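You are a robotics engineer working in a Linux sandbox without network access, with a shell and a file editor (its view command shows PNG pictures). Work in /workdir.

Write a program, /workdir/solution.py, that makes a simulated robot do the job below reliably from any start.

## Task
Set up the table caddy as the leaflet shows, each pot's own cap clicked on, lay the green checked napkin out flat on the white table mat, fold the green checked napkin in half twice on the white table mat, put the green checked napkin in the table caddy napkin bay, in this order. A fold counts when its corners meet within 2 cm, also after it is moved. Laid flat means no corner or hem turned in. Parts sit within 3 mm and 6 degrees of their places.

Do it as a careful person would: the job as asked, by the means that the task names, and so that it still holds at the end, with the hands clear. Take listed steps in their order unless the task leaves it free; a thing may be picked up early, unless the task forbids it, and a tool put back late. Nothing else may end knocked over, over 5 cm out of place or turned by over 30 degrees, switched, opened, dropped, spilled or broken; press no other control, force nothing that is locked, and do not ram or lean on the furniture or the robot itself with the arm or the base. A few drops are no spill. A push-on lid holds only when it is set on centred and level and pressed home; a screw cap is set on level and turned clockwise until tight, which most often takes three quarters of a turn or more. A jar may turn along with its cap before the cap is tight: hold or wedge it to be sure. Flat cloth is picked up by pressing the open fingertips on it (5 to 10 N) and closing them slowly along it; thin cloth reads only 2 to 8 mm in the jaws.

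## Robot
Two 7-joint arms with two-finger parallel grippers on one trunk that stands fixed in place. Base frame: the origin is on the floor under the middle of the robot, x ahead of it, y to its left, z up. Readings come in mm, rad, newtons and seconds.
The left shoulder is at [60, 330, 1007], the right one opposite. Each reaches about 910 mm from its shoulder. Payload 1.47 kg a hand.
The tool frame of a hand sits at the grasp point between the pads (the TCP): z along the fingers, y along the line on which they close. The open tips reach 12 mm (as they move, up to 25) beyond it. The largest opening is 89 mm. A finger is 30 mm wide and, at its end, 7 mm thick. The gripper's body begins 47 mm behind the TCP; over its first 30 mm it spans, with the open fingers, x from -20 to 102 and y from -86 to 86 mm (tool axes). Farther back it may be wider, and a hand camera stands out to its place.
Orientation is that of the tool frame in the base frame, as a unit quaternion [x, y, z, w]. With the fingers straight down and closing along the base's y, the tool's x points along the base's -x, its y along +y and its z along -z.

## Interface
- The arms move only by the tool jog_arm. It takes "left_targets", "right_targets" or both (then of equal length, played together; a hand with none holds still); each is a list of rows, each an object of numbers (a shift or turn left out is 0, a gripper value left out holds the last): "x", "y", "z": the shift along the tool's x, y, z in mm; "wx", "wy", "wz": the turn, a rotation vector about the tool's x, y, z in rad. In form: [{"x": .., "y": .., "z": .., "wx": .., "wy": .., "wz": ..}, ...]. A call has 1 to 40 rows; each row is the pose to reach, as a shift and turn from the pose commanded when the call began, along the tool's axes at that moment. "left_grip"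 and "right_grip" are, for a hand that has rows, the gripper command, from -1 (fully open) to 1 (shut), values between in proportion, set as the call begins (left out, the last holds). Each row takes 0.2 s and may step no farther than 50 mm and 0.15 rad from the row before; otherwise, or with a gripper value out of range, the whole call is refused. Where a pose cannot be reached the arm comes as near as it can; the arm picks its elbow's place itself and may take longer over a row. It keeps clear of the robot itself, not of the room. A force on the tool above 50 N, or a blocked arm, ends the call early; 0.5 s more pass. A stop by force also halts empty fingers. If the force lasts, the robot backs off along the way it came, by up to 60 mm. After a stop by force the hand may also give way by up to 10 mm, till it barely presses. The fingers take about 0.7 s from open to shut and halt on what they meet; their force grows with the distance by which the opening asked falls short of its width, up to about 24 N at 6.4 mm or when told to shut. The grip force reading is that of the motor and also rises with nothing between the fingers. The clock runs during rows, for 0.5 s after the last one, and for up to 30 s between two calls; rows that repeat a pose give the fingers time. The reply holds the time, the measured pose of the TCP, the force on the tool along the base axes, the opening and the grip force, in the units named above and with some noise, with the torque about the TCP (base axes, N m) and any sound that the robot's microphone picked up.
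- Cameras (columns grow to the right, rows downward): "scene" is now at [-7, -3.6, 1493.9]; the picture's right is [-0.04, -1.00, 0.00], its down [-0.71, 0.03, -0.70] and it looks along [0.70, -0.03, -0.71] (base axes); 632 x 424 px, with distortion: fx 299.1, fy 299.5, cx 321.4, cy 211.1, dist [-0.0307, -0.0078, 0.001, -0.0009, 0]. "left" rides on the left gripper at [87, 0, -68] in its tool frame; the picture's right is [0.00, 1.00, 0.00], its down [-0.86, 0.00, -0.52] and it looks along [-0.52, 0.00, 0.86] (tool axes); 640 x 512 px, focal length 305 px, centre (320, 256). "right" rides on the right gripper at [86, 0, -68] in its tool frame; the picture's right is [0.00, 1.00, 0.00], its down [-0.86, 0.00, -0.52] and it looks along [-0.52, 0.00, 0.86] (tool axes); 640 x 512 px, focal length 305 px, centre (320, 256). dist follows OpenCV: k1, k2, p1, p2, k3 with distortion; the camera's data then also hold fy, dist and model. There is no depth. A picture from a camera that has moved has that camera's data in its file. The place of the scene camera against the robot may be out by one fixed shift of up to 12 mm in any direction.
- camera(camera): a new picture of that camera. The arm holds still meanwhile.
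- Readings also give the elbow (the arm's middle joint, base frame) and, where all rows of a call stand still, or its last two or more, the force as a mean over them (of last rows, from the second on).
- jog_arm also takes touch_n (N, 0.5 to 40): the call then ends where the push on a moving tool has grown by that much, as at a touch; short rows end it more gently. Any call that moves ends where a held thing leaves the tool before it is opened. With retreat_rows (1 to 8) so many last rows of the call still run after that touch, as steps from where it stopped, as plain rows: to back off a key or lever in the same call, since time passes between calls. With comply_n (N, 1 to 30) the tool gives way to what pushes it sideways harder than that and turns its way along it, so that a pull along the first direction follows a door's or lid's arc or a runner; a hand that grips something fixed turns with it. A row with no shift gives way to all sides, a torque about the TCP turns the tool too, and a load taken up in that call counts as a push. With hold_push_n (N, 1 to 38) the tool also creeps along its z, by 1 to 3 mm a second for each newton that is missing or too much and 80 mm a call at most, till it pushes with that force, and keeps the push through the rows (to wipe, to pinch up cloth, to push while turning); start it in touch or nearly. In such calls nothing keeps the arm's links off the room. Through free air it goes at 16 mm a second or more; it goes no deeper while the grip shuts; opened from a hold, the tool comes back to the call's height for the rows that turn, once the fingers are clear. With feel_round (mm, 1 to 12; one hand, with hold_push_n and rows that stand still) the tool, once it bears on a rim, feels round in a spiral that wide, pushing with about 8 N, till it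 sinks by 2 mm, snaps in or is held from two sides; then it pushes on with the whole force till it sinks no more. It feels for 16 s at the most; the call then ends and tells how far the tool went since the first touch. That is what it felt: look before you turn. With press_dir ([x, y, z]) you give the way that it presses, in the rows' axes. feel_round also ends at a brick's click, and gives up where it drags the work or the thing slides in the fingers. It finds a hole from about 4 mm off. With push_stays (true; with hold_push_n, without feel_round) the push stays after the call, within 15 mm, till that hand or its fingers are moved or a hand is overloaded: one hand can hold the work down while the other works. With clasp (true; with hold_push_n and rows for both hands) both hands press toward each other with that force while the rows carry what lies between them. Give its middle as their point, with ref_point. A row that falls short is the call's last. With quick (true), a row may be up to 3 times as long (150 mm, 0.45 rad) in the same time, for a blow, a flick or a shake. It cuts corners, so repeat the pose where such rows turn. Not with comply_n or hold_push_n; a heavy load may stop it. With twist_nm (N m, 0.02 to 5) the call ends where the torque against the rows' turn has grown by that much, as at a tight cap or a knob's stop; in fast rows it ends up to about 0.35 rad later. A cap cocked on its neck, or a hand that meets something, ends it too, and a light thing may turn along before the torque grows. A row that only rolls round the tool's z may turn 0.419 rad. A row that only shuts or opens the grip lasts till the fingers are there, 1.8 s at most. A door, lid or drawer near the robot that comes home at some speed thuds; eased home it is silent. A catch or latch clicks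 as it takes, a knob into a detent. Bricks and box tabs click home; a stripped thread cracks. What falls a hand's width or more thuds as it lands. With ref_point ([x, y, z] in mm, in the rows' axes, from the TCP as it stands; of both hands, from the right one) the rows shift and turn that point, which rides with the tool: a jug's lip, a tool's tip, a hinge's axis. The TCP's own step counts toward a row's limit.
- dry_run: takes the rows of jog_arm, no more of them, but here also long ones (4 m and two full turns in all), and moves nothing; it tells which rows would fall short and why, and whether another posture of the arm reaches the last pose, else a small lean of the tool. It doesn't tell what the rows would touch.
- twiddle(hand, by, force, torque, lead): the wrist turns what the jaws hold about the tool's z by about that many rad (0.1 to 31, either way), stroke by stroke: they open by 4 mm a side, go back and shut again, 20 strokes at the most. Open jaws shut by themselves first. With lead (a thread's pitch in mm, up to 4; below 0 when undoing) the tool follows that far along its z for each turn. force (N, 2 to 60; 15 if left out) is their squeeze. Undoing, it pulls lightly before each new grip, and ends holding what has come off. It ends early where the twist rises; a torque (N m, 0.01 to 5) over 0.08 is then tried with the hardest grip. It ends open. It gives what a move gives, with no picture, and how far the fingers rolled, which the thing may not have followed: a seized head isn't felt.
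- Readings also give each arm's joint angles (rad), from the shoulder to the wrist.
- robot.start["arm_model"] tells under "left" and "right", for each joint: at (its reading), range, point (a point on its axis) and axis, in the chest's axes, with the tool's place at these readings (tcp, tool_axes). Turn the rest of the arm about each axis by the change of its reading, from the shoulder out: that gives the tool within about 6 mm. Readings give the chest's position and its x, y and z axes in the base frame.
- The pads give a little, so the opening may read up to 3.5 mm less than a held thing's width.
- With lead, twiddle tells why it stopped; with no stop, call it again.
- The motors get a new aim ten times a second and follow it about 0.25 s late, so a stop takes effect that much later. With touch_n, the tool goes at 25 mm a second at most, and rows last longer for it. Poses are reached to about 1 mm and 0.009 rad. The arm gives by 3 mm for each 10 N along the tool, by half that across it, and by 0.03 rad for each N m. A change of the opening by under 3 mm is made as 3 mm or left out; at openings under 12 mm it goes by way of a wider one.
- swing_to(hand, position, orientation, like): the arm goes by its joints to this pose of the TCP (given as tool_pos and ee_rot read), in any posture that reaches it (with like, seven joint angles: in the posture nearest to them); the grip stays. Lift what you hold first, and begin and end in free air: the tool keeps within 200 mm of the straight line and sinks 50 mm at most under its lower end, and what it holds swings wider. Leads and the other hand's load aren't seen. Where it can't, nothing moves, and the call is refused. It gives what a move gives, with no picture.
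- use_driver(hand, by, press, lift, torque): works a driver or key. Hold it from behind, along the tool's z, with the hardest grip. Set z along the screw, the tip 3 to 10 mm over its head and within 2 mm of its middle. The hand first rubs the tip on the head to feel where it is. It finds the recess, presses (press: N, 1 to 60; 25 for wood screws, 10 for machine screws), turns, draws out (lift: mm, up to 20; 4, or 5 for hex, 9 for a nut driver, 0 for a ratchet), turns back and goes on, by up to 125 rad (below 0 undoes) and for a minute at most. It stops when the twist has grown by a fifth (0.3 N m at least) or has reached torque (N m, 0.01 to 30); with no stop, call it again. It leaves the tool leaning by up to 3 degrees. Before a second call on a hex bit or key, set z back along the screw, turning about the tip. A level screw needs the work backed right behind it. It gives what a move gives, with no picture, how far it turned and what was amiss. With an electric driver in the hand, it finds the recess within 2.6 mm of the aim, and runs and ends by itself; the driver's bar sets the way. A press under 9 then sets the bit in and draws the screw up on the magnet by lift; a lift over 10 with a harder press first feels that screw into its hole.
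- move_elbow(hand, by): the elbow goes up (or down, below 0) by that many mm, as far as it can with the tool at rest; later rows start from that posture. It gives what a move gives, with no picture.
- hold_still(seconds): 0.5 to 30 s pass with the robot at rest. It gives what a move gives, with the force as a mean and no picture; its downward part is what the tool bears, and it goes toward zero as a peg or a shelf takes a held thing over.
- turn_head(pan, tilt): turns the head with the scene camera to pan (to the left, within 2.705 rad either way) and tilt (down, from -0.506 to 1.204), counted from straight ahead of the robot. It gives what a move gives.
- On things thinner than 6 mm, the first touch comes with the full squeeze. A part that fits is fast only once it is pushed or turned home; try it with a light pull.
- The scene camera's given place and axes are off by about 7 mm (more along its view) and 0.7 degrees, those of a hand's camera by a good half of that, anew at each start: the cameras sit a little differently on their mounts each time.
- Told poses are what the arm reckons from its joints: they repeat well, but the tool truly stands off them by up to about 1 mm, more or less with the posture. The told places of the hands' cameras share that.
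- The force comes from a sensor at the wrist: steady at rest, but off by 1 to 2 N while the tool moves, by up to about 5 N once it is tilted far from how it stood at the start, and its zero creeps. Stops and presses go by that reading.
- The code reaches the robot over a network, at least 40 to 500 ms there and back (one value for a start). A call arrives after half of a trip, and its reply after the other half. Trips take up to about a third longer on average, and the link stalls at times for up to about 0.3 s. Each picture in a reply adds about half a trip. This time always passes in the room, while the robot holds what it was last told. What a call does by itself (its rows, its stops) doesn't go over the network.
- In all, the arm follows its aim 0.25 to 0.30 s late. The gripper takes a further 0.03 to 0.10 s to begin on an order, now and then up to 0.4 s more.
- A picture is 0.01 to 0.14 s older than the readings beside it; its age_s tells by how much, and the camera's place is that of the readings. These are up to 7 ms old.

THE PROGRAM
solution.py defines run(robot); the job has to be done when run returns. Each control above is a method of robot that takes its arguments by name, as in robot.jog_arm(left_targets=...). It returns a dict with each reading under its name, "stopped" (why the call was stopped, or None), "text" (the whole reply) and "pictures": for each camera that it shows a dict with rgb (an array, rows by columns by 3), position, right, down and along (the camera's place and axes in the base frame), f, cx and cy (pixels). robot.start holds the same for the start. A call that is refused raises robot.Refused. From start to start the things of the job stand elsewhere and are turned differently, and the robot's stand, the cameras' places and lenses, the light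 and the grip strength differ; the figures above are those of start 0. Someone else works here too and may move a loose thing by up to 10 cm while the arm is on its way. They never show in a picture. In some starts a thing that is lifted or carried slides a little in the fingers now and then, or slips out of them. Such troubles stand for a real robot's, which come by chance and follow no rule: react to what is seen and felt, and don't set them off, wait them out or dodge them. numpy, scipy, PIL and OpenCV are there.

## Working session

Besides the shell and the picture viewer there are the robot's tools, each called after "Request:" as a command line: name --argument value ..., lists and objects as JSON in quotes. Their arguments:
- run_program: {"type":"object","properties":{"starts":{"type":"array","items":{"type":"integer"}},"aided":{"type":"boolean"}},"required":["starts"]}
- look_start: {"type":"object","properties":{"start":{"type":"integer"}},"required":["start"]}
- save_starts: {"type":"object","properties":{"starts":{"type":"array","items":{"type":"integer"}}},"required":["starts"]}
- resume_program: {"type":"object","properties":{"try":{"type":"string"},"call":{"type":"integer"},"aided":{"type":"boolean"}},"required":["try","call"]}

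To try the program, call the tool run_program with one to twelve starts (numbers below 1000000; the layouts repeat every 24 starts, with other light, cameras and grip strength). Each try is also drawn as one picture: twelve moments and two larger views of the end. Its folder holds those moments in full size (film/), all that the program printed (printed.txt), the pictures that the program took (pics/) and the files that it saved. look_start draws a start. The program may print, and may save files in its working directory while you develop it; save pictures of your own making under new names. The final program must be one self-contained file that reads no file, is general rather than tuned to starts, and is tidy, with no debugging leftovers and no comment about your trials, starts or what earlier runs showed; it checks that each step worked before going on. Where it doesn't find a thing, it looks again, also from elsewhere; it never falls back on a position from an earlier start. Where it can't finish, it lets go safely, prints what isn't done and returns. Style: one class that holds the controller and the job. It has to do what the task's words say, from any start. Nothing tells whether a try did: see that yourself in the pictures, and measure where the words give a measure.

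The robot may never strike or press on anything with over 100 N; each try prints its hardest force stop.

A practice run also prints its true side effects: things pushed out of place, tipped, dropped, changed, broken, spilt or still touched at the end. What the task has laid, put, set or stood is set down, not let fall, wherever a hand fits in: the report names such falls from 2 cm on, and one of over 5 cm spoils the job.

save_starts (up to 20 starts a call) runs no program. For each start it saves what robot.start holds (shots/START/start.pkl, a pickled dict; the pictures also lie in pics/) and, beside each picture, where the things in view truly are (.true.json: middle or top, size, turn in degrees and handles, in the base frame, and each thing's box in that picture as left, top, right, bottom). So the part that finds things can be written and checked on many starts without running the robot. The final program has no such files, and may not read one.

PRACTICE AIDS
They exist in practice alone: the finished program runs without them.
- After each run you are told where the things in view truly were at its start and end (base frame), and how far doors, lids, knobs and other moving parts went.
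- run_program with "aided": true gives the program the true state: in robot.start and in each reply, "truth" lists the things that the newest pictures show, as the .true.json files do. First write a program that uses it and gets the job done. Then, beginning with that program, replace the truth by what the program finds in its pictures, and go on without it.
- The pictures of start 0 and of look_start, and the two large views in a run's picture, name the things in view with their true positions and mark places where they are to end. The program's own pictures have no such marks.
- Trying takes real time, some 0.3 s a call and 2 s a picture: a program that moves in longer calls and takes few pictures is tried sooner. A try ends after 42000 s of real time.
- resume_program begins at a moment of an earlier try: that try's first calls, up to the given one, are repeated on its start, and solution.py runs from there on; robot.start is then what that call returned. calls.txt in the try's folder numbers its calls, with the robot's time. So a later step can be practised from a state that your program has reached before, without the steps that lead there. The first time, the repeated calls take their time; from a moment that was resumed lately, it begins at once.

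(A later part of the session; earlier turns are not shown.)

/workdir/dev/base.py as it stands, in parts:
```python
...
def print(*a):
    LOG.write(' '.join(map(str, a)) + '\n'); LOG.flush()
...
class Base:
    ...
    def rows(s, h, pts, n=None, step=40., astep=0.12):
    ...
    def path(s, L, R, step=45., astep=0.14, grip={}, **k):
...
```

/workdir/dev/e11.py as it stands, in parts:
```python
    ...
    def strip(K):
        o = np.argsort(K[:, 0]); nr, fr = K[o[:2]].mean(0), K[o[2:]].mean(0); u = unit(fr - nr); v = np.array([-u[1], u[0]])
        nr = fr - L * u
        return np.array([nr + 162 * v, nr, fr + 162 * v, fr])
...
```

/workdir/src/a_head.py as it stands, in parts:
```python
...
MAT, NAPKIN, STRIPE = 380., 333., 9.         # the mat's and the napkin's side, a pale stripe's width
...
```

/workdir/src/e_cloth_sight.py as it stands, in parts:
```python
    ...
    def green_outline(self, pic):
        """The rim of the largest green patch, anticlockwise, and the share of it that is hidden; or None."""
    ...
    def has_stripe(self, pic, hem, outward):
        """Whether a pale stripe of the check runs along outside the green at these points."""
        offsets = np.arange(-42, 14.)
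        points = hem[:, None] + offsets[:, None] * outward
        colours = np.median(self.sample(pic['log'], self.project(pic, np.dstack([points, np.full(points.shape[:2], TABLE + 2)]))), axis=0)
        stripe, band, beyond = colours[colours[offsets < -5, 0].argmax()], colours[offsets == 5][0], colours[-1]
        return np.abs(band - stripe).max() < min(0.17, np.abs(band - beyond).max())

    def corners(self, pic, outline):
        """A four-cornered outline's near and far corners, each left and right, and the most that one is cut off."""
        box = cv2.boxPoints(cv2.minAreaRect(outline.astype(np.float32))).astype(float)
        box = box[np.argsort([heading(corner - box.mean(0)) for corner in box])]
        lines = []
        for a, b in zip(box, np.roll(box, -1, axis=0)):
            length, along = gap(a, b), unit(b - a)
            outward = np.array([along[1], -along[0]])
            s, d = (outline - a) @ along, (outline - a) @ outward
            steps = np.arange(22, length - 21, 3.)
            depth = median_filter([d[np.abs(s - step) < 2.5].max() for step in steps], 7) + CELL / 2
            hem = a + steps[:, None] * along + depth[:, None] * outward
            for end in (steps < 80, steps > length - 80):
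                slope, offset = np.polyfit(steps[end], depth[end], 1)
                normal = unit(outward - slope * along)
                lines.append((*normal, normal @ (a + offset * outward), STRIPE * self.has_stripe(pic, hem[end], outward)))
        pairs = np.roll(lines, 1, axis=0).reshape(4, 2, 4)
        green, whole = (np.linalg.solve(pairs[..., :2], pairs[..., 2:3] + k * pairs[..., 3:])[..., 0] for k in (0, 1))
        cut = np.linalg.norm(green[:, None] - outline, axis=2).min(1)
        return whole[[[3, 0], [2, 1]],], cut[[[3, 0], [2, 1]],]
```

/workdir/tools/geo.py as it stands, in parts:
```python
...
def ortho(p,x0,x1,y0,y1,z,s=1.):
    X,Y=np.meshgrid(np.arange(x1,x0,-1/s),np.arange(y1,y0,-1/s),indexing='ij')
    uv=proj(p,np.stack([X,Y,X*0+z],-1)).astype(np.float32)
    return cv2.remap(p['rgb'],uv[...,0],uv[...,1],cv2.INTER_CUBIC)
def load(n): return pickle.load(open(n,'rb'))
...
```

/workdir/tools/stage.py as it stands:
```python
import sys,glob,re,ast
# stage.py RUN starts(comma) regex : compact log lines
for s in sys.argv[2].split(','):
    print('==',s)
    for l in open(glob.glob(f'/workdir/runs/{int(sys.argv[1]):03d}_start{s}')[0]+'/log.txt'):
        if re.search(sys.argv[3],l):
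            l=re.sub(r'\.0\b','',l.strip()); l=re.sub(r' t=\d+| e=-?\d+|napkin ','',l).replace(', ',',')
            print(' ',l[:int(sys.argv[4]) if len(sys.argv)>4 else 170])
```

View /workdir/view/a.png

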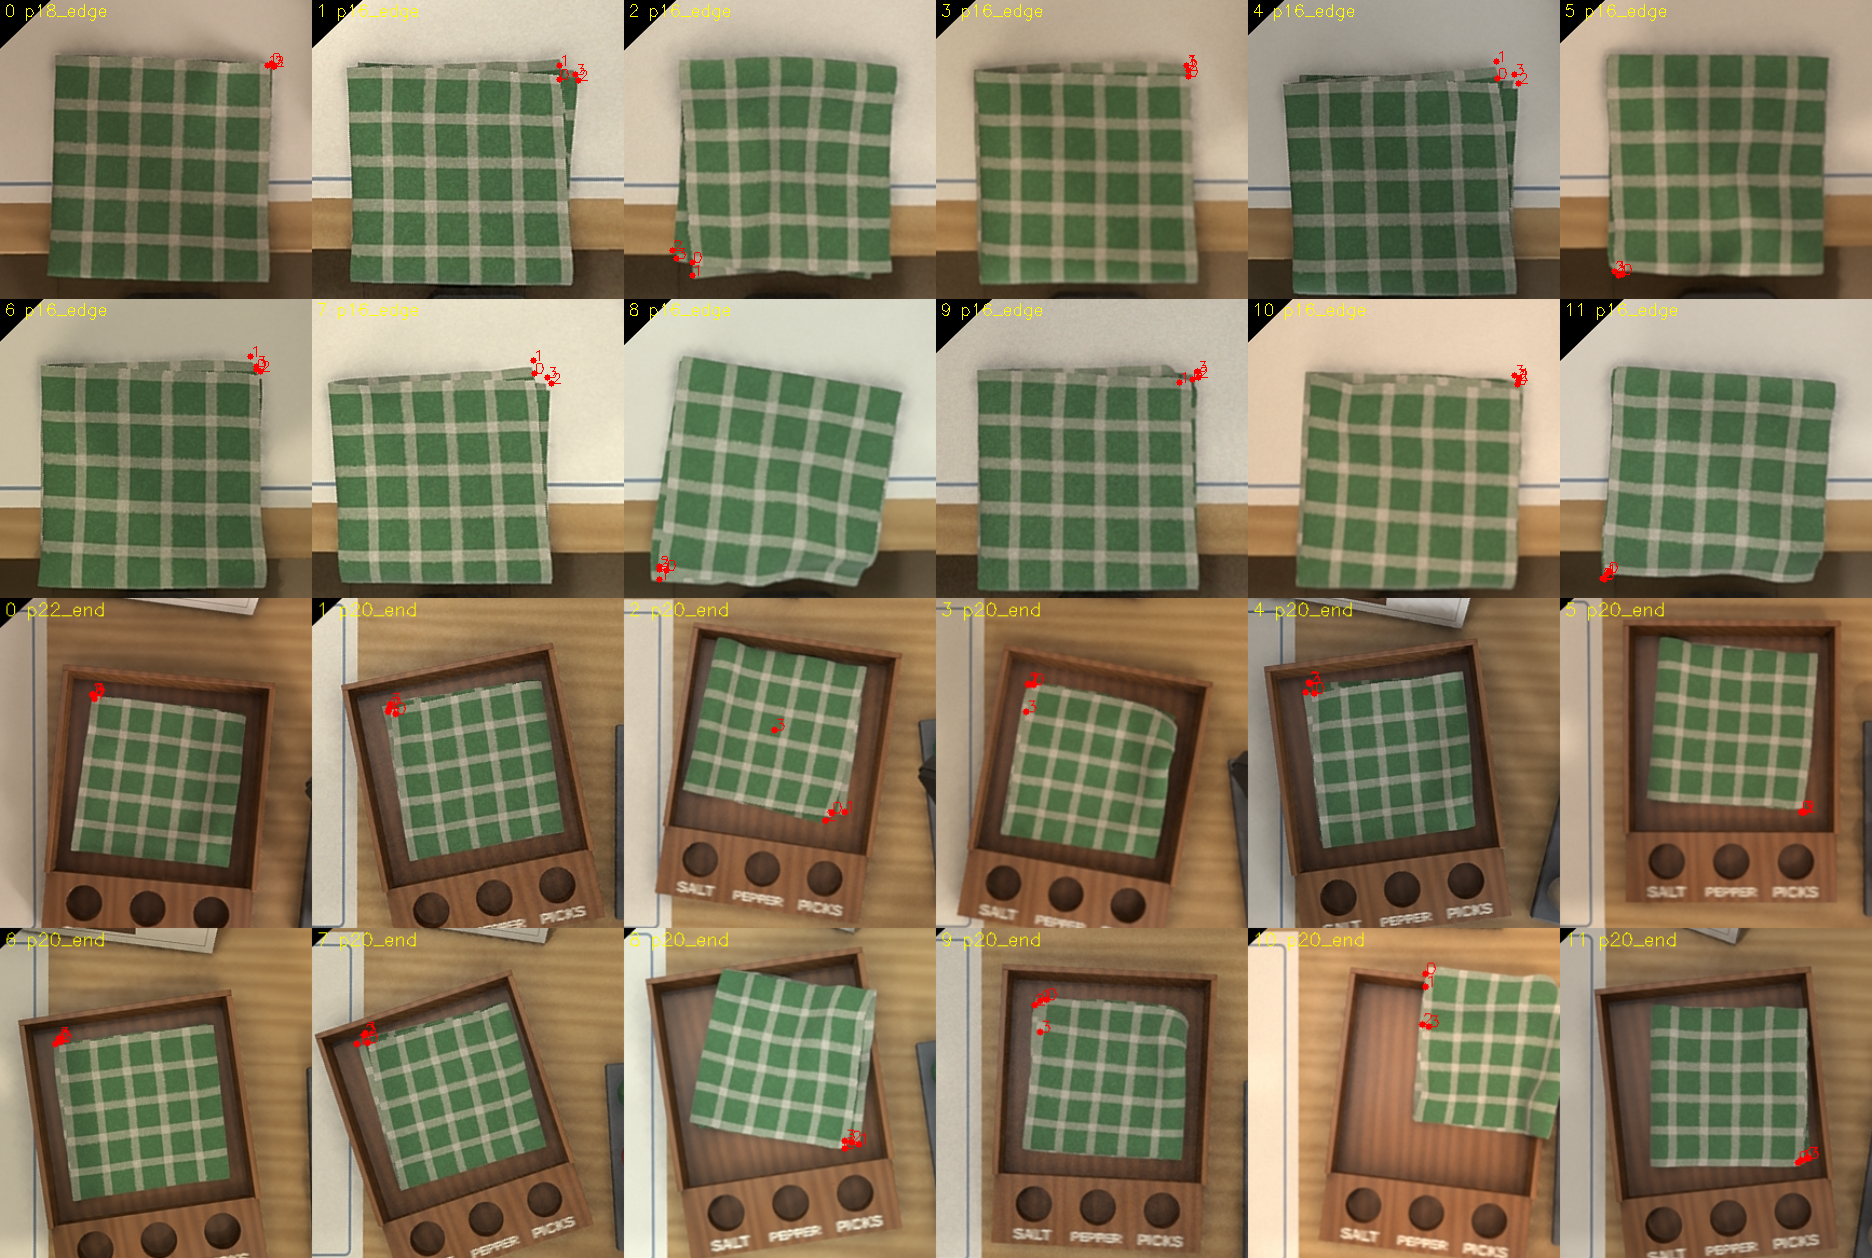

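```bash
cd /workdir
python3 tools/stage.py 26 10 '.' 150 | tail -9; python3 tools/stage.py 26 6 '.' 150 | grep -B2 -A2 REFUSED;  python3 tools/stage.py 26 0,1,2,4,7,9,5,10 'napkin (edge2|Sscoop|Sfold_again|fold2)|move<fold_again|shift<scoop l|CORNERS' 130 | grep -v 'l\[7[0-9][0-9],[0-9]*,8' | awk '/^==/{n=0;p=0;print} /edge2/{p=1} /Sscoop/{n++; if(n>1) next} p{print} /fold2/{p=0}'; python3 tools/multi.py 26_10_3 2 0.9 raw put_in_bay
```

```text
  #108 move<put_in_bay r[746,-93,984,-1,11,6] w=3.2 Fz=-0.2
  look p18_put_in_bay after #109
  put_in_bay [[796,-106,851],[796,-112,843],[783,-110,839],[772,-119,842]] 0.07 1013
  #110 move<put_in_bay r[786,-375,777,0,8,28] w=3.7 Fz=9.3
  Sput_in_bay [[870,-254,773],[855,-252,746],[815,-249,747],[812,-256,747]] 0.21 802
  #111 move<put_in_bay r[784,-393,871,0,10,26] w=30.4 Fz=-0.1
  #112 move<look_down r[682,-270,1006,45,15,21] w=88.8 Fz=-0.3
  look p20_end after #113
  end [[870,-254,774],[856,-253,746],[815,-250,747],[812,-257,747]] 0.21 799
  CORNERS [[[494,133],[497,-27]],[[819,133],[819,-30]]] [[3,1],[2,5]]
  #87 swing<scoop r[488,-10,860,-83,48,18] w=88.8 Fz=-0.8
  ! REFUSED swing_to was refused: it found no way there; nothing moved
  #88 move<swing l[491,116,857,90,50,0] w=0 Fz=-0.3
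  #89 move<scoop l[491,117,787,90,50,0] w=52 Fz=0.4 r[488,-10,790,-83,48,18] w=52 Fz=-1
== 0
  edge2 [[486,-28,732],[484,-28,739],[819,-37,741],[818,-36,741]] 0.51 746
  CORNERS [[[495,129],[498,-31]],[[822,125],[818,-37]]] [[3,1],[4,1]]
  #111 shift<scoop l[521,112,761,90,50,0] w=2.4 Fz=-2 r[519,-13,764,-83,49,18] w=1.9 Fz=-0.1
  Sscoop [[509,-27,773],[513,-23,770],[819,-37,741],[818,-36,741]] 0.48 777
  #112 move<fold_again l[793,106,759,90,21,0] w=2.4 Fz=-1.2 r[789,-19,760,-87,20,16] w=1.9 Fz=0
  Sfold_again [[784,-33,774],[786,-29,768],[818,-38,742],[818,-37,741]] 0.25 776
  fold2 [[821,-36,743],[819,-32,742],[818,-38,742],[818,-37,741]] 0.26 759
== 1
  edge2 [[493,-29,733],[491,-32,732],[819,-31,743],[824,-29,741]] 0.51 749
  CORNERS [[[482,131],[485,-40]],[[818,131],[819,-31]]] [[7,5],[1,4]]
  #91 shift<scoop l[521,114,761,90,50,0] w=2 Fz=-1.5 r[518,-23,765,-82,49,19] w=2 Fz=-0.5
  Sscoop [[517,-23,766],[508,-25,774],[819,-31,743],[824,-29,741]] 0.49 776
  #92 move<fold_again l[788,122,759,90,22,0] w=2 Fz=-0.5 r[791,-15,760,-87,21,16] w=2 Fz=-0.4
  Sfold_again [[790,-16,763],[786,-18,773],[817,-32,745],[823,-30,742]] 0.26 781
  fold2 [[818,-17,746],[830,-17,752],[817,-32,745],[823,-30,741]] 0.26 762
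== 2
  edge2 [[492,-29,731],[488,-32,731],[813,-32,744],[819,-30,741]] 0.5 750
  CORNERS [[[493,137],[496,-38]],[[816,130],[818,-31]]] [[4,2],[3,8]]
  #91 shift<scoop l[520,121,762,90,50,0] w=2 Fz=-0.8 r[517,-21,764,-83,48,18] w=2 Fz=-0.1
  Sscoop [[512,-25,769],[508,-23,773],[813,-32,744],[819,-30,741]] 0.48 777
  #92 move<fold_again l[787,127,760,90,22,0] w=2 Fz=-0.5 r[789,-14,760,-87,21,16] w=2 Fz=-0.3
  Sfold_again [[786,-19,767],[784,-17,772],[811,-33,745],[817,-31,741]] 0.25 781
  fold2 [[816,-21,744],[830,-18,743],[811,-33,743],[817,-31,741]] 0.26 767
== 4
  edge2 [[495,-27,740],[488,-30,741],[821,-20,741],[827,-17,741]] 0.52 747
  CORNERS [[[493,142],[496,-37]],[[817,144],[823,-19]]] [[4,2],[2,6]]
  #91 shift<scoop l[521,125,761,90,50,0] w=2 Fz=-0.2 r[517,-20,764,-82,48,18] w=2 Fz=0.1
  Sscoop [[515,-23,766],[510,-21,770],[821,-20,741],[827,-17,741]] 0.49 775
  #92 move<fold_again l[788,144,760,90,25,0] w=2 Fz=-0.1 r[794,-2,760,-86,24,16] w=2 Fz=1.1
  Sfold_again [[793,-5,763],[791,-3,768],[817,-22,741],[823,-19,741]] 0.26 780
  fold2 [[820,-6,744],[833,-5,743],[817,-22,741],[823,-19,741]] 0.27 767
== 7
  edge2 [[491,-12,736],[484,-15,738],[818,-5,742],[822,-3,741]] 0.51 747
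  CORNERS [[[493,155],[494,-20]],[[815,158],[821,-5]]] [[3,1],[3,6]]
  #91 shift<scoop l[521,138,761,90,50,0] w=11.1 Fz=0 r[519,-3,764,-83,49,18] w=2.1 Fz=0
  Sscoop [[512,-7,769],[508,-7,774],[818,-5,742],[822,-3,741]] 0.48 781
  #92 move<fold_again l[786,153,761,90,26,0] w=11.1 Fz=0 r[792,12,760,-86,25,17] w=2.1 Fz=0.5
  Sfold_again [[788,7,768],[786,8,773],[816,-7,742],[821,-4,741]] 0.25 785
  fold2 [[824,7,743],[835,8,741],[816,-6,742],[821,-4,741]] 0.26 764
== 9
  edge2 [[494,-30,731],[502,-22,739],[817,-32,749],[821,-33,742]] 0.51 749
  CORNERS [[[486,136],[495,-34]],[[820,136],[820,-33]]] [[3,5],[1,4]]
  #91 shift<scoop l[522,119,760,90,50,0] w=2 Fz=-0.4 r[519,-17,764,-83,49,18] w=2 Fz=-0.3
  Sscoop [[512,-29,767],[520,-19,761],[817,-32,749],[821,-33,742]] 0.48 776
  #92 move<fold_again l[792,121,761,90,22,0] w=2 Fz=-0.4 r[791,-16,760,-87,21,16] w=2 Fz=0.1
  Sfold_again [[788,-28,766],[792,-18,756],[818,-32,749],[822,-33,742]] 0.24 783
  fold2 [[816,-29,750],[814,-20,746],[818,-34,742],[822,-33,741]] 0.24 765
== 5
  edge2 [[490,-28,735],[489,-31,736],[820,-32,743],[821,-31,741]] 0.5 749
  CORNERS [[[497,128],[497,-31]],[[820,130],[819,-32]]] [[2,1],[2,4]]
  #91 shift<scoop l[523,111,762,90,50,0] w=2.3 Fz=0.3 r[520,-14,764,-83,48,18] w=2.1 Fz=0.9
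  Sscoop [[513,-27,770],[513,-25,769],[820,-32,743],[821,-31,741]] 0.47 775
  #92 move<fold_again l[790,110,760,90,22,0] w=2.1 Fz=-0.1 r[790,-16,760,-87,22,16] w=2.1 Fz=1.4
  Sfold_again [[786,-29,768],[787,-27,767],[819,-32,747],[820,-31,741]] 0.26 779
  fold2 [[816,-30,743],[822,-30,742],[819,-32,741],[820,-31,741]] 0.26 753
== 10
  edge2 [[492,-29,736],[488,-32,739],[819,-31,747],[822,-29,742]] 0.5 751
  CORNERS [[[496,126],[498,-30]],[[820,129],[821,-33]]] [[4,0],[1,4]]
  #91 shift<scoop l[523,109,761,90,50,0] w=2.1 Fz=-1.5 r[520,-13,764,-82,48,18] w=2.1 Fz=-0.1
  Sscoop [[513,-27,770],[513,-28,770],[819,-31,747],[822,-29,742]] 0.47 776
  #92 move<fold_again l[791,108,761,90,23,0] w=2.1 Fz=-0.8 r[792,-17,760,-87,23,17] w=2.1 Fz=0.4
  Sfold_again [[788,-31,768],[789,-31,767],[817,-33,746],[820,-31,742]] 0.26 779
  fold2 [[814,-32,744],[819,-35,744],[817,-34,742],[820,-31,741]] 0.26 754
```

View /workdir/view/a.png

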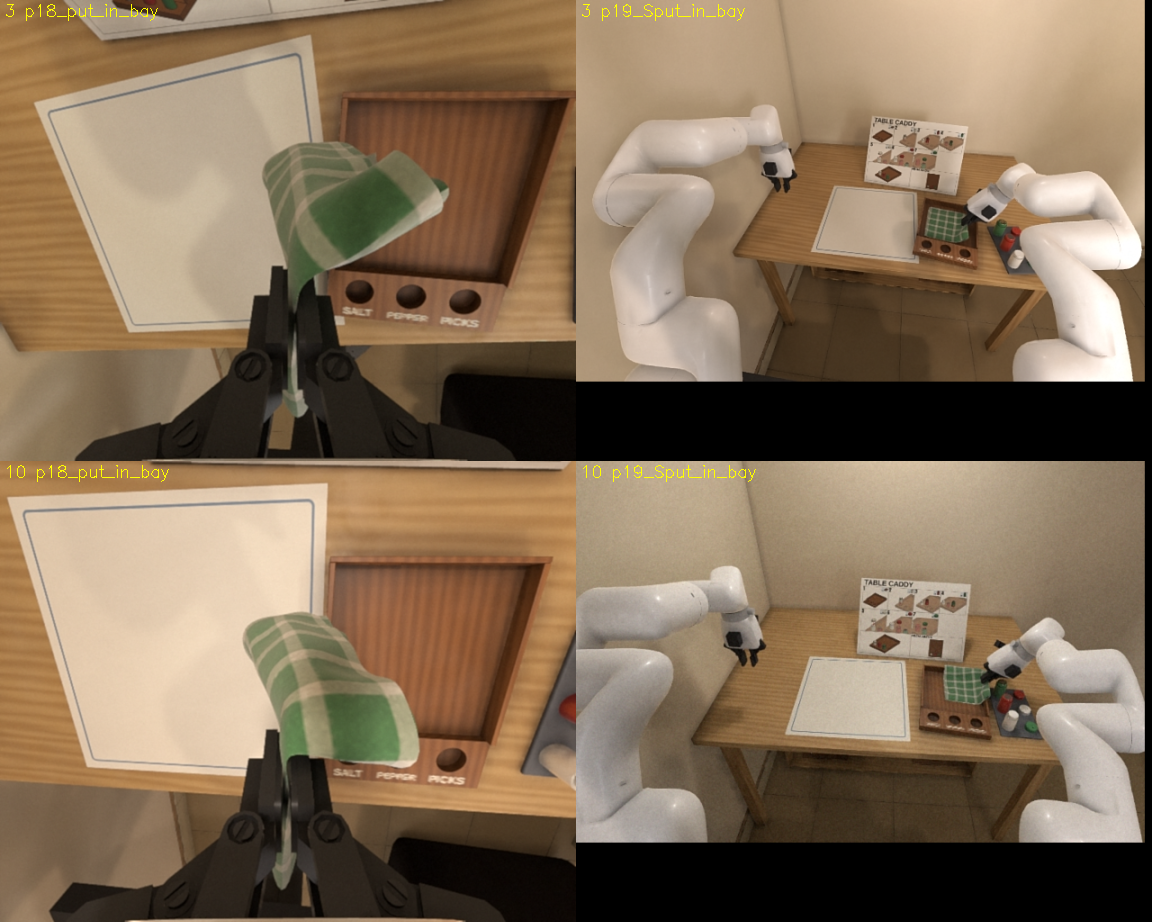

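```bash
cd /workdir && python3 - <<'EOF'
p='src/e_cloth_sight.py'; s=open(p).read()
s=s.replace('''            hem = a + steps[:, None] * along + depth[:, None] * outward
''','''            stripe = STRIPE * self.has_stripe(pic, a + steps[:, None] * along + depth[:, None] * outward, outward)
''').replace("STRIPE * self.has_stripe(pic, hem[end], outward)))","stripe))")
open(p,'w').write(s)
EOF
cat > tools/shapes.py <<'EOF'
import sys,glob,re,numpy as np,cv2
sys.path.insert(0,'/workdir/tools'); import offline as O
tag=sys.argv[1]; rows=[]
for run in sys.argv[2:]:
  for f in sorted(glob.glob(f'/workdir/runs/{int(run):03d}_*/p*_{tag}.pkl'),key=lambda f:int(re.findall(r'start(\d+)',f)[0])):
    j=O.job(); pic,t=O.pic(j,f)
    if t is None: continue
    K=np.array(t['own_corners'])[:,:2]; D=np.linalg.norm(K[:,None]-K[None],axis=2)
    try: o,hid=j.green_outline(pic); C,cut=j.corners(pic,o)
    except Exception as e: print(f[14:26],'ERR',repr(e)[:50]); continue
    w=np.linalg.norm(C[:,0]-C[:,1],axis=1); l=np.linalg.norm(C[1]-C[0],axis=1)
    box=sorted(cv2.minAreaRect(o.astype(np.float32))[1]); fill=cv2.contourArea(o.astype(np.float32))/box[0]/box[1]
    if tag=='flat': key=-min(D[i,(i+1)%4] for i in range(4)); tr=f"side {-key:.0f} open {t['lies_open']}"
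    elif tag in('fold1','turned'): key=min(max(D[0,1],D[2,3]),max(D[0,3],D[1,2])); tr=f'pairs {key:.0f}'
    elif tag=='edge2':
        n=K[K[:,0]<650].mean(0); fa=K[K[:,0]>650].mean(0); key=(C[1,1,1]-C[0,1,1])-(fa[1]-n[1]); tr=f'dy err {key:.0f} left {(C[1,0,1]-C[0,0,1])-(fa[1]-n[1]):.0f} farx err {C[1,1,0]-fa[0]:.0f}'
    else: key=D.max(); tr=f'all {key:.0f}'
    rows.append((key,f"{f[15:26].replace('_start','/').strip('/p'):6s} {tr} | w {w.round().astype(int)} l {l.round().astype(int)} cut {cut.ravel().round().astype(int)} box {np.round(box).astype(int)} fill {fill:.2f}"))
for k,r in sorted(rows): print(r)
EOF
python3 tools/shapes.py edge2 24 25 26 | cut -d'|' -f1 | paste - - ; python3 tools/shapes.py flat 23 24 25 26 | awk 'NR%3==0 || NR>40'
```

```text
26/7   dy err -4 left 3 farx err 1 	26/3   dy err -3 left 3 farx err -3 
26/10  dy err -3 left 2 farx err 0 	24/2   dy err -3 left -1 farx err -2 
25/22  dy err -3 left -0 farx err -2 	25/23  dy err -2 left 3 farx err -2 
24/11  dy err -2 left 0 farx err -5 	26/2   dy err -2 left 2 farx err 2 
24/4   dy err -2 left 1 farx err -1 	24/3   dy err -2 left -0 farx err -2 
24/5   dy err -2 left 1 farx err -0 	26/11  dy err -2 left -0 farx err -6 
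25/18  dy err -1 left 1 farx err 1 	25/21  dy err -1 left 1 farx err -3 
25/12  dy err -1 left 2 farx err 3 	26/4   dy err -1 left 1 farx err -1 
25/17  dy err -1 left 0 farx err 3 	25/15  dy err -1 left 4 farx err 0 
26/1   dy err -1 left -0 farx err -2 	26/6   dy err -0 left 3 farx err 0 
24/7   dy err 0 left 14 farx err -1 	26/8   dy err 0 left -0 farx err 1 
26/5   dy err 1 left 4 farx err -1 	24/0   dy err 1 left 0 farx err 0 
24/6   dy err 1 left 0 farx err 0 	25/19  dy err 1 left 1 farx err -1 
24/8   dy err 2 left 1 farx err -2 	26/0   dy err 2 left 4 farx err -1 
25/14  dy err 2 left 0 farx err 1 	25/16  dy err 5 left 7 farx err -2 
25/13  dy err 5 left 9 farx err -0 	24/1   dy err 6 left 5 farx err -4 
26/9   dy err 7 left 7 farx err 1 	25/20  dy err 10 left 10 farx err -2 
24/3   side 331 open 0.99 | w [334 331] l [335 333] cut [2 2 3 3] box [326 328] fill 0.97
24/5   side 329 open 0.99 | w [331 332] l [333 333] cut [1 1 4 1] box [326 328] fill 0.96
24/6   side 327 open 0.99 | w [332 332] l [334 334] cut [1 2 2 4] box [326 328] fill 0.97
25/15  side 327 open 0.98 | w [331 328] l [334 335] cut [3 2 3 5] box [327 328] fill 0.94
24/3   side 327 open 0.98 | w [332 327] l [336 331] cut [2 3 2 3] box [326 328] fill 0.95
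24/8   side 326 open 0.99 | w [335 328] l [334 335] cut [1 4 5 3] box [322 326] fill 0.98
26/6   side 325 open 0.99 | w [330 330] l [334 338] cut [1 2 5 7] box [325 330] fill 0.94
24/0   side 325 open 0.99 | w [334 325] l [335 336] cut [2 3 3 5] box [323 330] fill 0.95
24/7   side 324 open 0.99 | w [335 326] l [336 330] cut [4 1 4 3] box [324 330] fill 0.95
26/10  side 324 open 0.99 | w [329 327] l [332 331] cut [1 4 1 5] box [322 330] fill 0.96
26/3   side 323 open 0.98 | w [325 325] l [333 333] cut [1 2 1 3] box [324 328] fill 0.95
24/1   side 321 open 1.0 | w [332 332] l [334 332] cut [1 2 2 6] box [326 326] fill 0.97
24/4   side 320 open 0.98 | w [335 326] l [337 337] cut [1 4 1 5] box [326 331] fill 0.95
25/20  side 313 open 0.99 | w [331 328] l [333 332] cut [ 2  3  0 11] box [324 326] fill 0.96
24/1   side 313 open 0.98 | w [331 322] l [335 336] cut [2 4 3 7] box [322 330] fill 0.95
26/9   side 310 open 0.99 | w [332 327] l [336 336] cut [ 3  2  1 12] box [325 330] fill 0.95
25/16  side 308 open 0.98 | w [326 327] l [334 335] cut [ 1  3  3 14] box [327 328] fill 0.94
23/24  side 300 open 0.98 | w [334 335] l [333 321] cut [ 4  2  2 12] box [325 332] fill 0.95
23/33  side 290 open 0.92 | w [332 324] l [303 341] cut [2 3 1 9] box [324 326] fill 0.90
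23/26  side 287 open 0.93 | w [334 262] l [316 349] cut [3 4 1 6] box [325 327] fill 0.90
23/32  side 271 open 0.89 | w [331 332] l [305 301] cut [2 2 2 6] box [299 326] fill 0.96
23/30  side 271 open 0.93 | w [332 280] l [306 339] cut [2 2 2 4] box [326 326] fill 0.91
23/28  side 266 open 0.86 | w [333 332] l [300 307] cut [ 1  4  2 10] box [300 325] fill 0.93
23/27  side 265 open 0.88 | w [329 329] l [306 297] cut [1 2 1 4] box [296 326] fill 0.96
23/25  side 265 open 0.87 | w [334 316] l [304 300] cut [1 3 1 6] box [298 326] fill 0.94
23/29  side 264 open 0.87 | w [333 322] l [295 310] cut [ 3  3  1 12] box [297 325] fill 0.93
```

```bash
cd /workdir && cat > tools/ears.py <<'EOF'
import sys,glob,re,numpy as np,cv2,pickle
sys.path.insert(0,'/workdir/tools'); import offline as O
from geo import ortho
rows=[]
for run in sys.argv[1:]:
  for f in glob.glob(f'/workdir/runs/{int(run):03d}_*/p*_flat.pkl'):
    j=O.job(); pic,t=O.pic(j,f)
    K=np.array(t['own_corners']); D=np.linalg.norm(K[:,None,:2]-K[None,:,:2],axis=2)
    o,hid=j.green_outline(pic); C,cut=j.corners(pic,o)
    c=C[1,1]; k=K[np.linalg.norm(K[:,:2]-c,axis=1).argmin()]
    box=(c[0]-60,c[0]+15,c[1]-15,c[1]+60); sc=3.2
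    im=ortho(pickle.load(open(f,'rb'))['pic'],*box,743,sc)[:,:,::-1].copy()
    for q,col in((k,(0,0,255)),(c,(255,0,0))): cv2.circle(im,(int((box[3]-q[1])*sc),int((box[1]-q[0])*sc)),3,col,-1)
    side=min(D[i,(i+1)%4] for i in range(4))
    cv2.putText(im,f"{f[15:26].replace('_start','/').strip('/p')} s{side:.0f} z{k[2]-740:.0f} cut{cut[1,1]:.0f}",(3,14),0,0.5,(0,0,0),1)
    rows.append((side,im[:236,:236]))
ims=[im for _,im in sorted(rows,key=lambda r:r[0])][:16]
cv2.imwrite('/workdir/view/a.png',np.vstack([np.hstack(ims[i:i+8]) for i in (0,8)]))
EOF
python3 tools/ears.py 24 25 26; grep -h "napkin laid" runs/025_start16/log.txt runs/025_start20/log.txt runs/026_start9/log.txt runs/024_start1/log.txt runs/026_start0/log.txt
```

```text
   napkin laid [[495.0, -37.0, 687.0], [761.0, -31.0, 741.0], [777.0, 277.0, 741.0], [500.0, 279.0, 688.0]] 0.84 753.0
   napkin laid [[494.0, -50.0, 688.0], [763.0, -48.0, 741.0], [783.0, 265.0, 741.0], [494.0, 269.0, 691.0]] 0.85 748.0
   napkin laid [[493.0, -53.0, 688.0], [764.0, -53.0, 741.0], [779.0, 254.0, 751.0], [499.0, 269.0, 691.0]] 0.84 751.0
   napkin laid [[498.0, -48.0, 691.0], [770.0, -50.0, 751.0], [780.0, 265.0, 741.0], [500.0, 271.0, 691.0]] 0.84 751.0
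   napkin laid [[507.0, -44.0, 692.0], [772.0, -42.0, 751.0], [778.0, 279.0, 741.0], [504.0, 266.0, 692.0]] 0.88 751.0
   napkin laid [[492.0, -63.0, 671.0], [760.0, -82.0, 746.0], [778.0, 248.0, 741.0], [504.0, 263.0, 684.0]] 0.82 746.0
```

View /workdir/view/a.png

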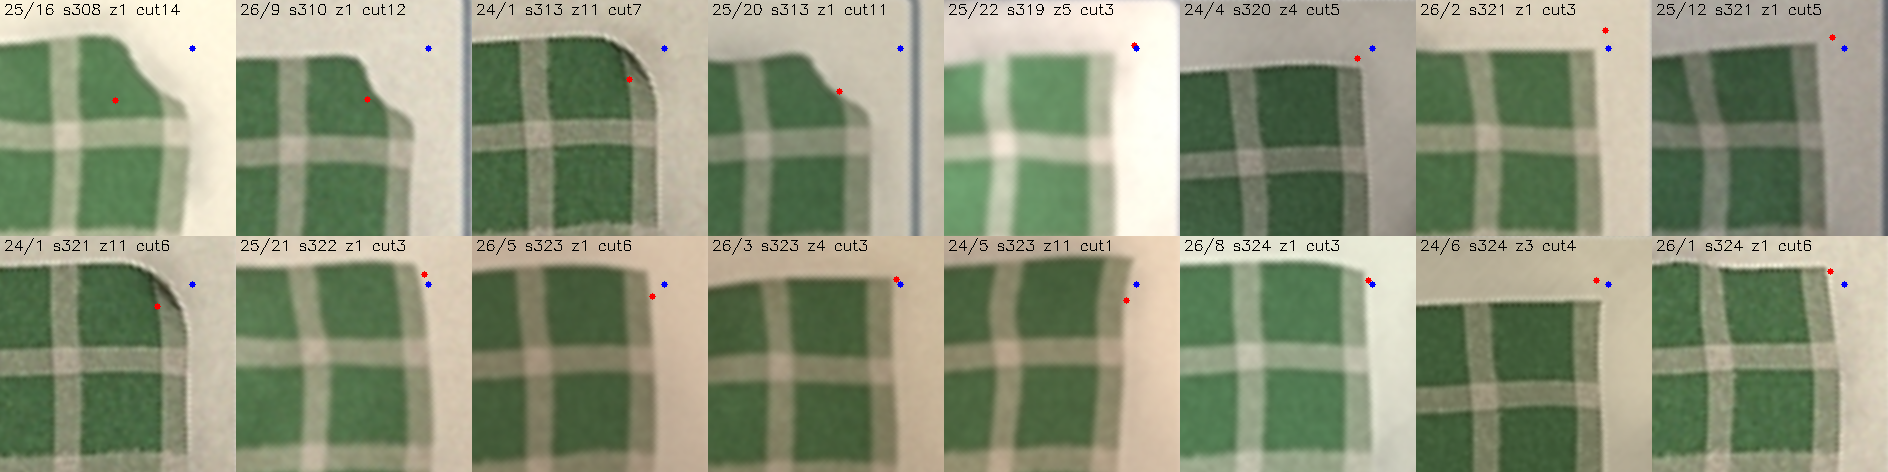

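```bash
cd /workdir && python3 tools/shapes.py fold1 23 24 25 26 | awk 'NR%4==0 || NR>28'; echo; python3 tools/shapes.py fold2 24 25 26 ; echo; python3 tools/shapes.py end 24 26
```

```text
26/0   pairs 2 | w [336 331] l [161 163] cut [3 2 1 2] box [162 326] fill 0.97
26/5   pairs 4 | w [330 337] l [168 172] cut [1 2 1 5] box [163 325] fill 0.95
25/17  pairs 4 | w [328 338] l [174 168] cut [3 1 6 5] box [162 326] fill 0.96
26/3   pairs 5 | w [339 344] l [171 167] cut [4 0 1 3] box [162 324] fill 0.96
25/22  pairs 6 | w [329 331] l [160 160] cut [2 3 5 1] box [162 324] fill 0.95
26/2   pairs 7 | w [330 335] l [161 162] cut [3 4 6 3] box [164 326] fill 0.94
25/14  pairs 8 | w [329 338] l [162 162] cut [1 2 4 4] box [164 327] fill 0.95
25/15  pairs 9 | w [330 338] l [161 163] cut [2 2 2 3] box [164 328] fill 0.94
25/13  pairs 10 | w [324 332] l [173 173] cut [2 5 2 5] box [163 327] fill 0.92
24/1   pairs 13 | w [331 331] l [170 170] cut [2 0 1 7] box [161 324] fill 0.97
26/9   pairs 14 | w [329 333] l [170 169] cut [2 1 3 5] box [163 327] fill 0.96
25/20  pairs 17 | w [337 329] l [161 161] cut [4 4 2 5] box [163 325] fill 0.96
25/16  pairs 20 | w [330 335] l [163 163] cut [ 3  3  4 11] box [163 326] fill 0.95
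23/24  pairs 26 | w [344 326] l [174 177] cut [2 3 9 1] box [159 338] fill 0.94
23/29  pairs 30 | w [344 320] l [147 164] cut [3 3 4 6] box [171 333] fill 0.91
23/25  pairs 39 | w [345 321] l [171 165] cut [ 1  4 12  3] box [167 336] fill 0.87
23/32  pairs 48 | w [342 320] l [150 165] cut [3 1 5 1] box [154 335] fill 0.89
23/28  pairs 51 | w [345 340] l [157 162] cut [ 3  3  1 14] box [159 336] fill 0.91
23/30  pairs 53 | w [347 330] l [149 159] cut [2 1 8 2] box [158 341] fill 0.89
23/26  pairs 54 | w [345 332] l [149 156] cut [0 2 8 2] box [158 340] fill 0.91
23/33  pairs 57 | w [344 332] l [147 160] cut [1 3 4 3] box [163 336] fill 0.90
23/27  pairs 64 | w [340 329] l [162 156] cut [ 2  2  3 11] box [177 333] fill 0.88

25/12  all 4 | w [170 165] l [172 164] cut [2 1 3 2] box [162 162] fill 0.94
25/18  all 5 | w [168 161] l [165 159] cut [3 2 1 1] box [157 161] fill 0.93
25/15  all 6 | w [165 181] l [164 164] cut [ 2  2  1 13] box [157 167] fill 0.90
26/5   all 6 | w [169 165] l [168 159] cut [1 2 2 2] box [158 162] fill 0.94
26/0   all 6 | w [168 165] l [170 169] cut [2 2 1 3] box [161 161] fill 0.95
26/10  all 6 | w [166 161] l [160 158] cut [0 2 2 2] box [156 160] fill 0.92
25/22  all 6 | w [169 166] l [167 158] cut [2 2 1 3] box [159 161] fill 0.93
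24/0   all 8 | w [168 169] l [175 156] cut [ 1  3 10  1] box [162 166] fill 0.89
26/3   all 9 | w [163 165] l [166 156] cut [2 2 1 2] box [157 158] fill 0.93
25/21  all 10 | w [167 165] l [169 159] cut [2 1 2 1] box [158 160] fill 0.94
26/8   all 10 | w [169 159] l [156 165] cut [3 3 2 3] box [154 160] fill 0.95
24/5   all 12 | w [168 166] l [147 164] cut [3 1 1 2] box [162 167] fill 0.89
26/11  all 12 | w [164 163] l [161 158] cut [2 1 2 2] box [158 162] fill 0.90
25/19  all 12 | w [169 167] l [168 162] cut [2 3 2 1] box [159 160] fill 0.94
24/3   all 13 | w [168 163] l [148 167] cut [2 1 1 2] box [163 167] fill 0.91
24/7   all 14 | w [150 164] l [167 169] cut [1 1 1 5] box [168 171] fill 0.91
26/6   all 15 | w [172 168] l [166 158] cut [1 2 2 2] box [158 162] fill 0.93
26/9   all 15 | w [165 165] l [168 158] cut [1 1 1 2] box [158 160] fill 0.93
24/6   all 16 | w [170 168] l [165 165] cut [1 3 8 4] box [166 167] fill 0.92
24/2   all 16 | w [170 169] l [162 141] cut [1 2 5 1] box [160 164] fill 0.90
24/4   all 17 | w [180 178] l [156 167] cut [3 1 1 1] box [164 167] fill 0.93
24/8   all 19 | w [171 166] l [177 175] cut [1 2 6 1] box [162 170] fill 0.93
26/1   all 20 | w [166 193] l [165 162] cut [1 3 1 9] box [156 172] fill 0.91
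25/13  all 21 | w [176 172] l [172 176] cut [4 4 2 2] box [164 168] fill 0.91
25/23  all 23 | w [155 174] l [168 176] cut [ 2  1  0 12] box [156 172] fill 0.91
24/1   all 23 | w [168 163] l [165 165] cut [0 1 6 2] box [165 166] fill 0.92
26/4   all 23 | w [159 189] l [163 176] cut [ 2  2  3 17] box [162 174] fill 0.88
26/7   all 24 | w [172 191] l [165 162] cut [ 2  2  1 10] box [157 172] fill 0.91
25/20  all 24 | w [152 176] l [177 169] cut [2 0 2 3] box [159 172] fill 0.91
24/11  all 24 | w [171 166] l [168 170] cut [3 4 4 4] box [162 168] fill 0.93
25/16  all 24 | w [150 170] l [170 175] cut [1 1 1 6] box [154 170] fill 0.92
26/2   all 24 | w [165 198] l [164 179] cut [ 1  3  2 21] box [162 170] fill 0.89
25/17  all 26 | w [167 164] l [175 174] cut [2 3 1 1] box [159 160] fill 0.94
25/14  all 30 | w [155 178] l [178 177] cut [ 2  2  3 14] box [160 175] fill 0.91

26/5   all 4 | w [169 171] l [174 167] cut [3 2 2 3] box [162 167] fill 0.93
26/0   all 5 | w [175 168] l [170 166] cut [2 2 2 2] box [163 165] fill 0.94
24/0   all 6 | w [164 165] l [170 164] cut [2 1 2 0] box [159 162] fill 0.95
24/3   all 6 | w [166 166] l [170 170] cut [1 3 4 2] box [160 162] fill 0.95
26/6   all 6 | w [170 171] l [169 167] cut [1 2 1 3] box [161 165] fill 0.94
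24/4   all 10 | w [170 161] l [173 165] cut [1 3 1 1] box [161 165] fill 0.93
26/1   all 13 | w [170 167] l [188 164] cut [2 2 7 2] box [163 169] fill 0.90
26/11  all 13 | w [161 162] l [171 172] cut [2 2 2 4] box [162 164] fill 0.91
26/4   all 13 | w [167 170] l [197 168] cut [4 3 7 1] box [167 176] fill 0.87
26/7   all 15 | w [171 169] l [192 164] cut [3 3 7 2] box [162 173] fill 0.89
26/8   all 16 | w [175 157] l [167 171] cut [3 4 4 1] box [161 165] fill 0.92
26/3   all 30 | w [170 164] l [168 159] cut [1 4 2 9] box [160 163] fill 0.92
24/11  all 33 | w [178 178] l [171 167] cut [4 1 0 4] box [168 180] fill 0.91
24/6   all 36 | w [149 189] l [169 156] cut [ 4 10  6  4] box [164 183] fill 0.86
24/5   all 36 | w [170 157] l [169 164] cut [1 2 2 6] box [161 162] fill 0.93
26/9   all 37 | w [175 159] l [165 163] cut [2 3 3 5] box [158 164] fill 0.92
24/7   all 46 | w [169 195] l [165 178] cut [ 4  4  4 19] box [175 189] fill 0.85
24/8   all 47 | w [175 191] l [160 159] cut [3 4 1 8] box [160 184] fill 0.91
26/10  all 58 | w [142 166] l [171 177] cut [ 1  1  4 16] box [163 170] fill 0.85
26/2   all 118 | w [177 165] l [172 191] cut [ 3 10  0  1] box [171 175] fill 0.85
24/1   all 228 | w [291 364] l [103 116] cut [64  3  2  1] box [164 280] fill 0.59
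24/2   all 228 | w [ 239 3150] l [3218  517] cut [ 12   3 105   2] box [170 269] fill 0.64
```

```bash
cd /workdir && grep -h "napkin kite" runs/02[456]_*/log.txt | python3 -c "
import sys,re,ast,numpy as np
L=[]
for l in sys.stdin:
    K=np.array(ast.literal_eval(re.search(r'\[\[.*\]\]',l)[0])); L.append(round(np.hypot(*(K[1,:2]-(661,371)))))
print(sorted(L))"; grep -h "shift<stretch" runs/02[456]_*/log.txt | python3 -c "
import sys,re,ast,numpy as np
A=[];B=[]
for l in sys.stdin:
    a,b=[np.array(ast.literal_eval(x)) for x in re.findall(r'[lr](\[[^]]*\])',l)]; (A if a[3]<60 else B).append(round(np.hypot(*(a-b)[:2])))
print(sorted(A)); print(sorted(B))"; grep -h "napkin mid" runs/02[456]_*/log.txt | python3 -c "
import sys,re,ast,numpy as np
print([tuple(int(v) for v in ast.literal_eval(re.search(r'\[\[.*\]\]',l)[0])[0][:2]) for l in sys.stdin])"; python3 - <<'EOF'
import glob,pickle,re
for d in sorted(glob.glob('/workdir/runs/0[01]*')):
    last=None
    for f in sorted(glob.glob(d+'/p[0-9]*.pkl'),key=lambda f:int(re.findall(r'/p(\d+)',f)[-1])):
        try: T=pickle.load(open(f,'rb')).get('truth') or []
        except Exception: continue
        c=[t for t in T if t['name']=='wooden table caddy']
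        if c:
            m=c[0]['middle'][:2]
            if last and abs(m[0]-last[0])+abs(m[1]-last[1])>15: print(f[14:],last,m)
            last=m
EOF
```

```text
[332, 351, 355, 365, 368, 374, 386, 386, 387, 388, 390, 390, 390, 391, 391, 391, 391, 397, 397, 400, 400, 401, 401, 403, 404, 405, 405, 406, 407, 409, 411, 414, 415, 416, 419, 420, 422, 426]
[286, 311, 314, 329, 331, 332, 335, 337, 339, 341, 344, 348, 351, 354, 355, 359, 363, 364, 367, 369, 369, 371, 372, 373, 374, 378, 380, 382, 383, 383, 385, 385, 390, 391, 405, 407]
[295, 296, 297, 297, 297, 297, 299, 299, 300, 300, 300, 301, 302, 302, 302, 303, 303, 304, 304, 304, 304, 305, 305, 305, 305, 305, 305, 306, 306, 306, 306, 306, 307, 307, 307, 307, 307, 307, 308, 308, 308, 310, 310, 312]
[(574, 162), (581, 171), (591, 140), (604, 147), (602, 151), (602, 155), (598, 145), (579, 163), (580, 141), (587, 152), (597, 142), (577, 170), (595, 164), (601, 149), (590, 159), (588, 162), (593, 166), (585, 163), (629, 104), (600, 146), (593, 151), (621, 147), (607, 121), (628, 111), (602, 150), (608, 156), (589, 139), (605, 142), (606, 148), (600, 155), (585, 145), (603, 154), (612, 139), (564, 185), (579, 169)]Traceback (most recent call last):
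  File "<stdin>", line 9, in <module>
KeyError: 'middle'
```

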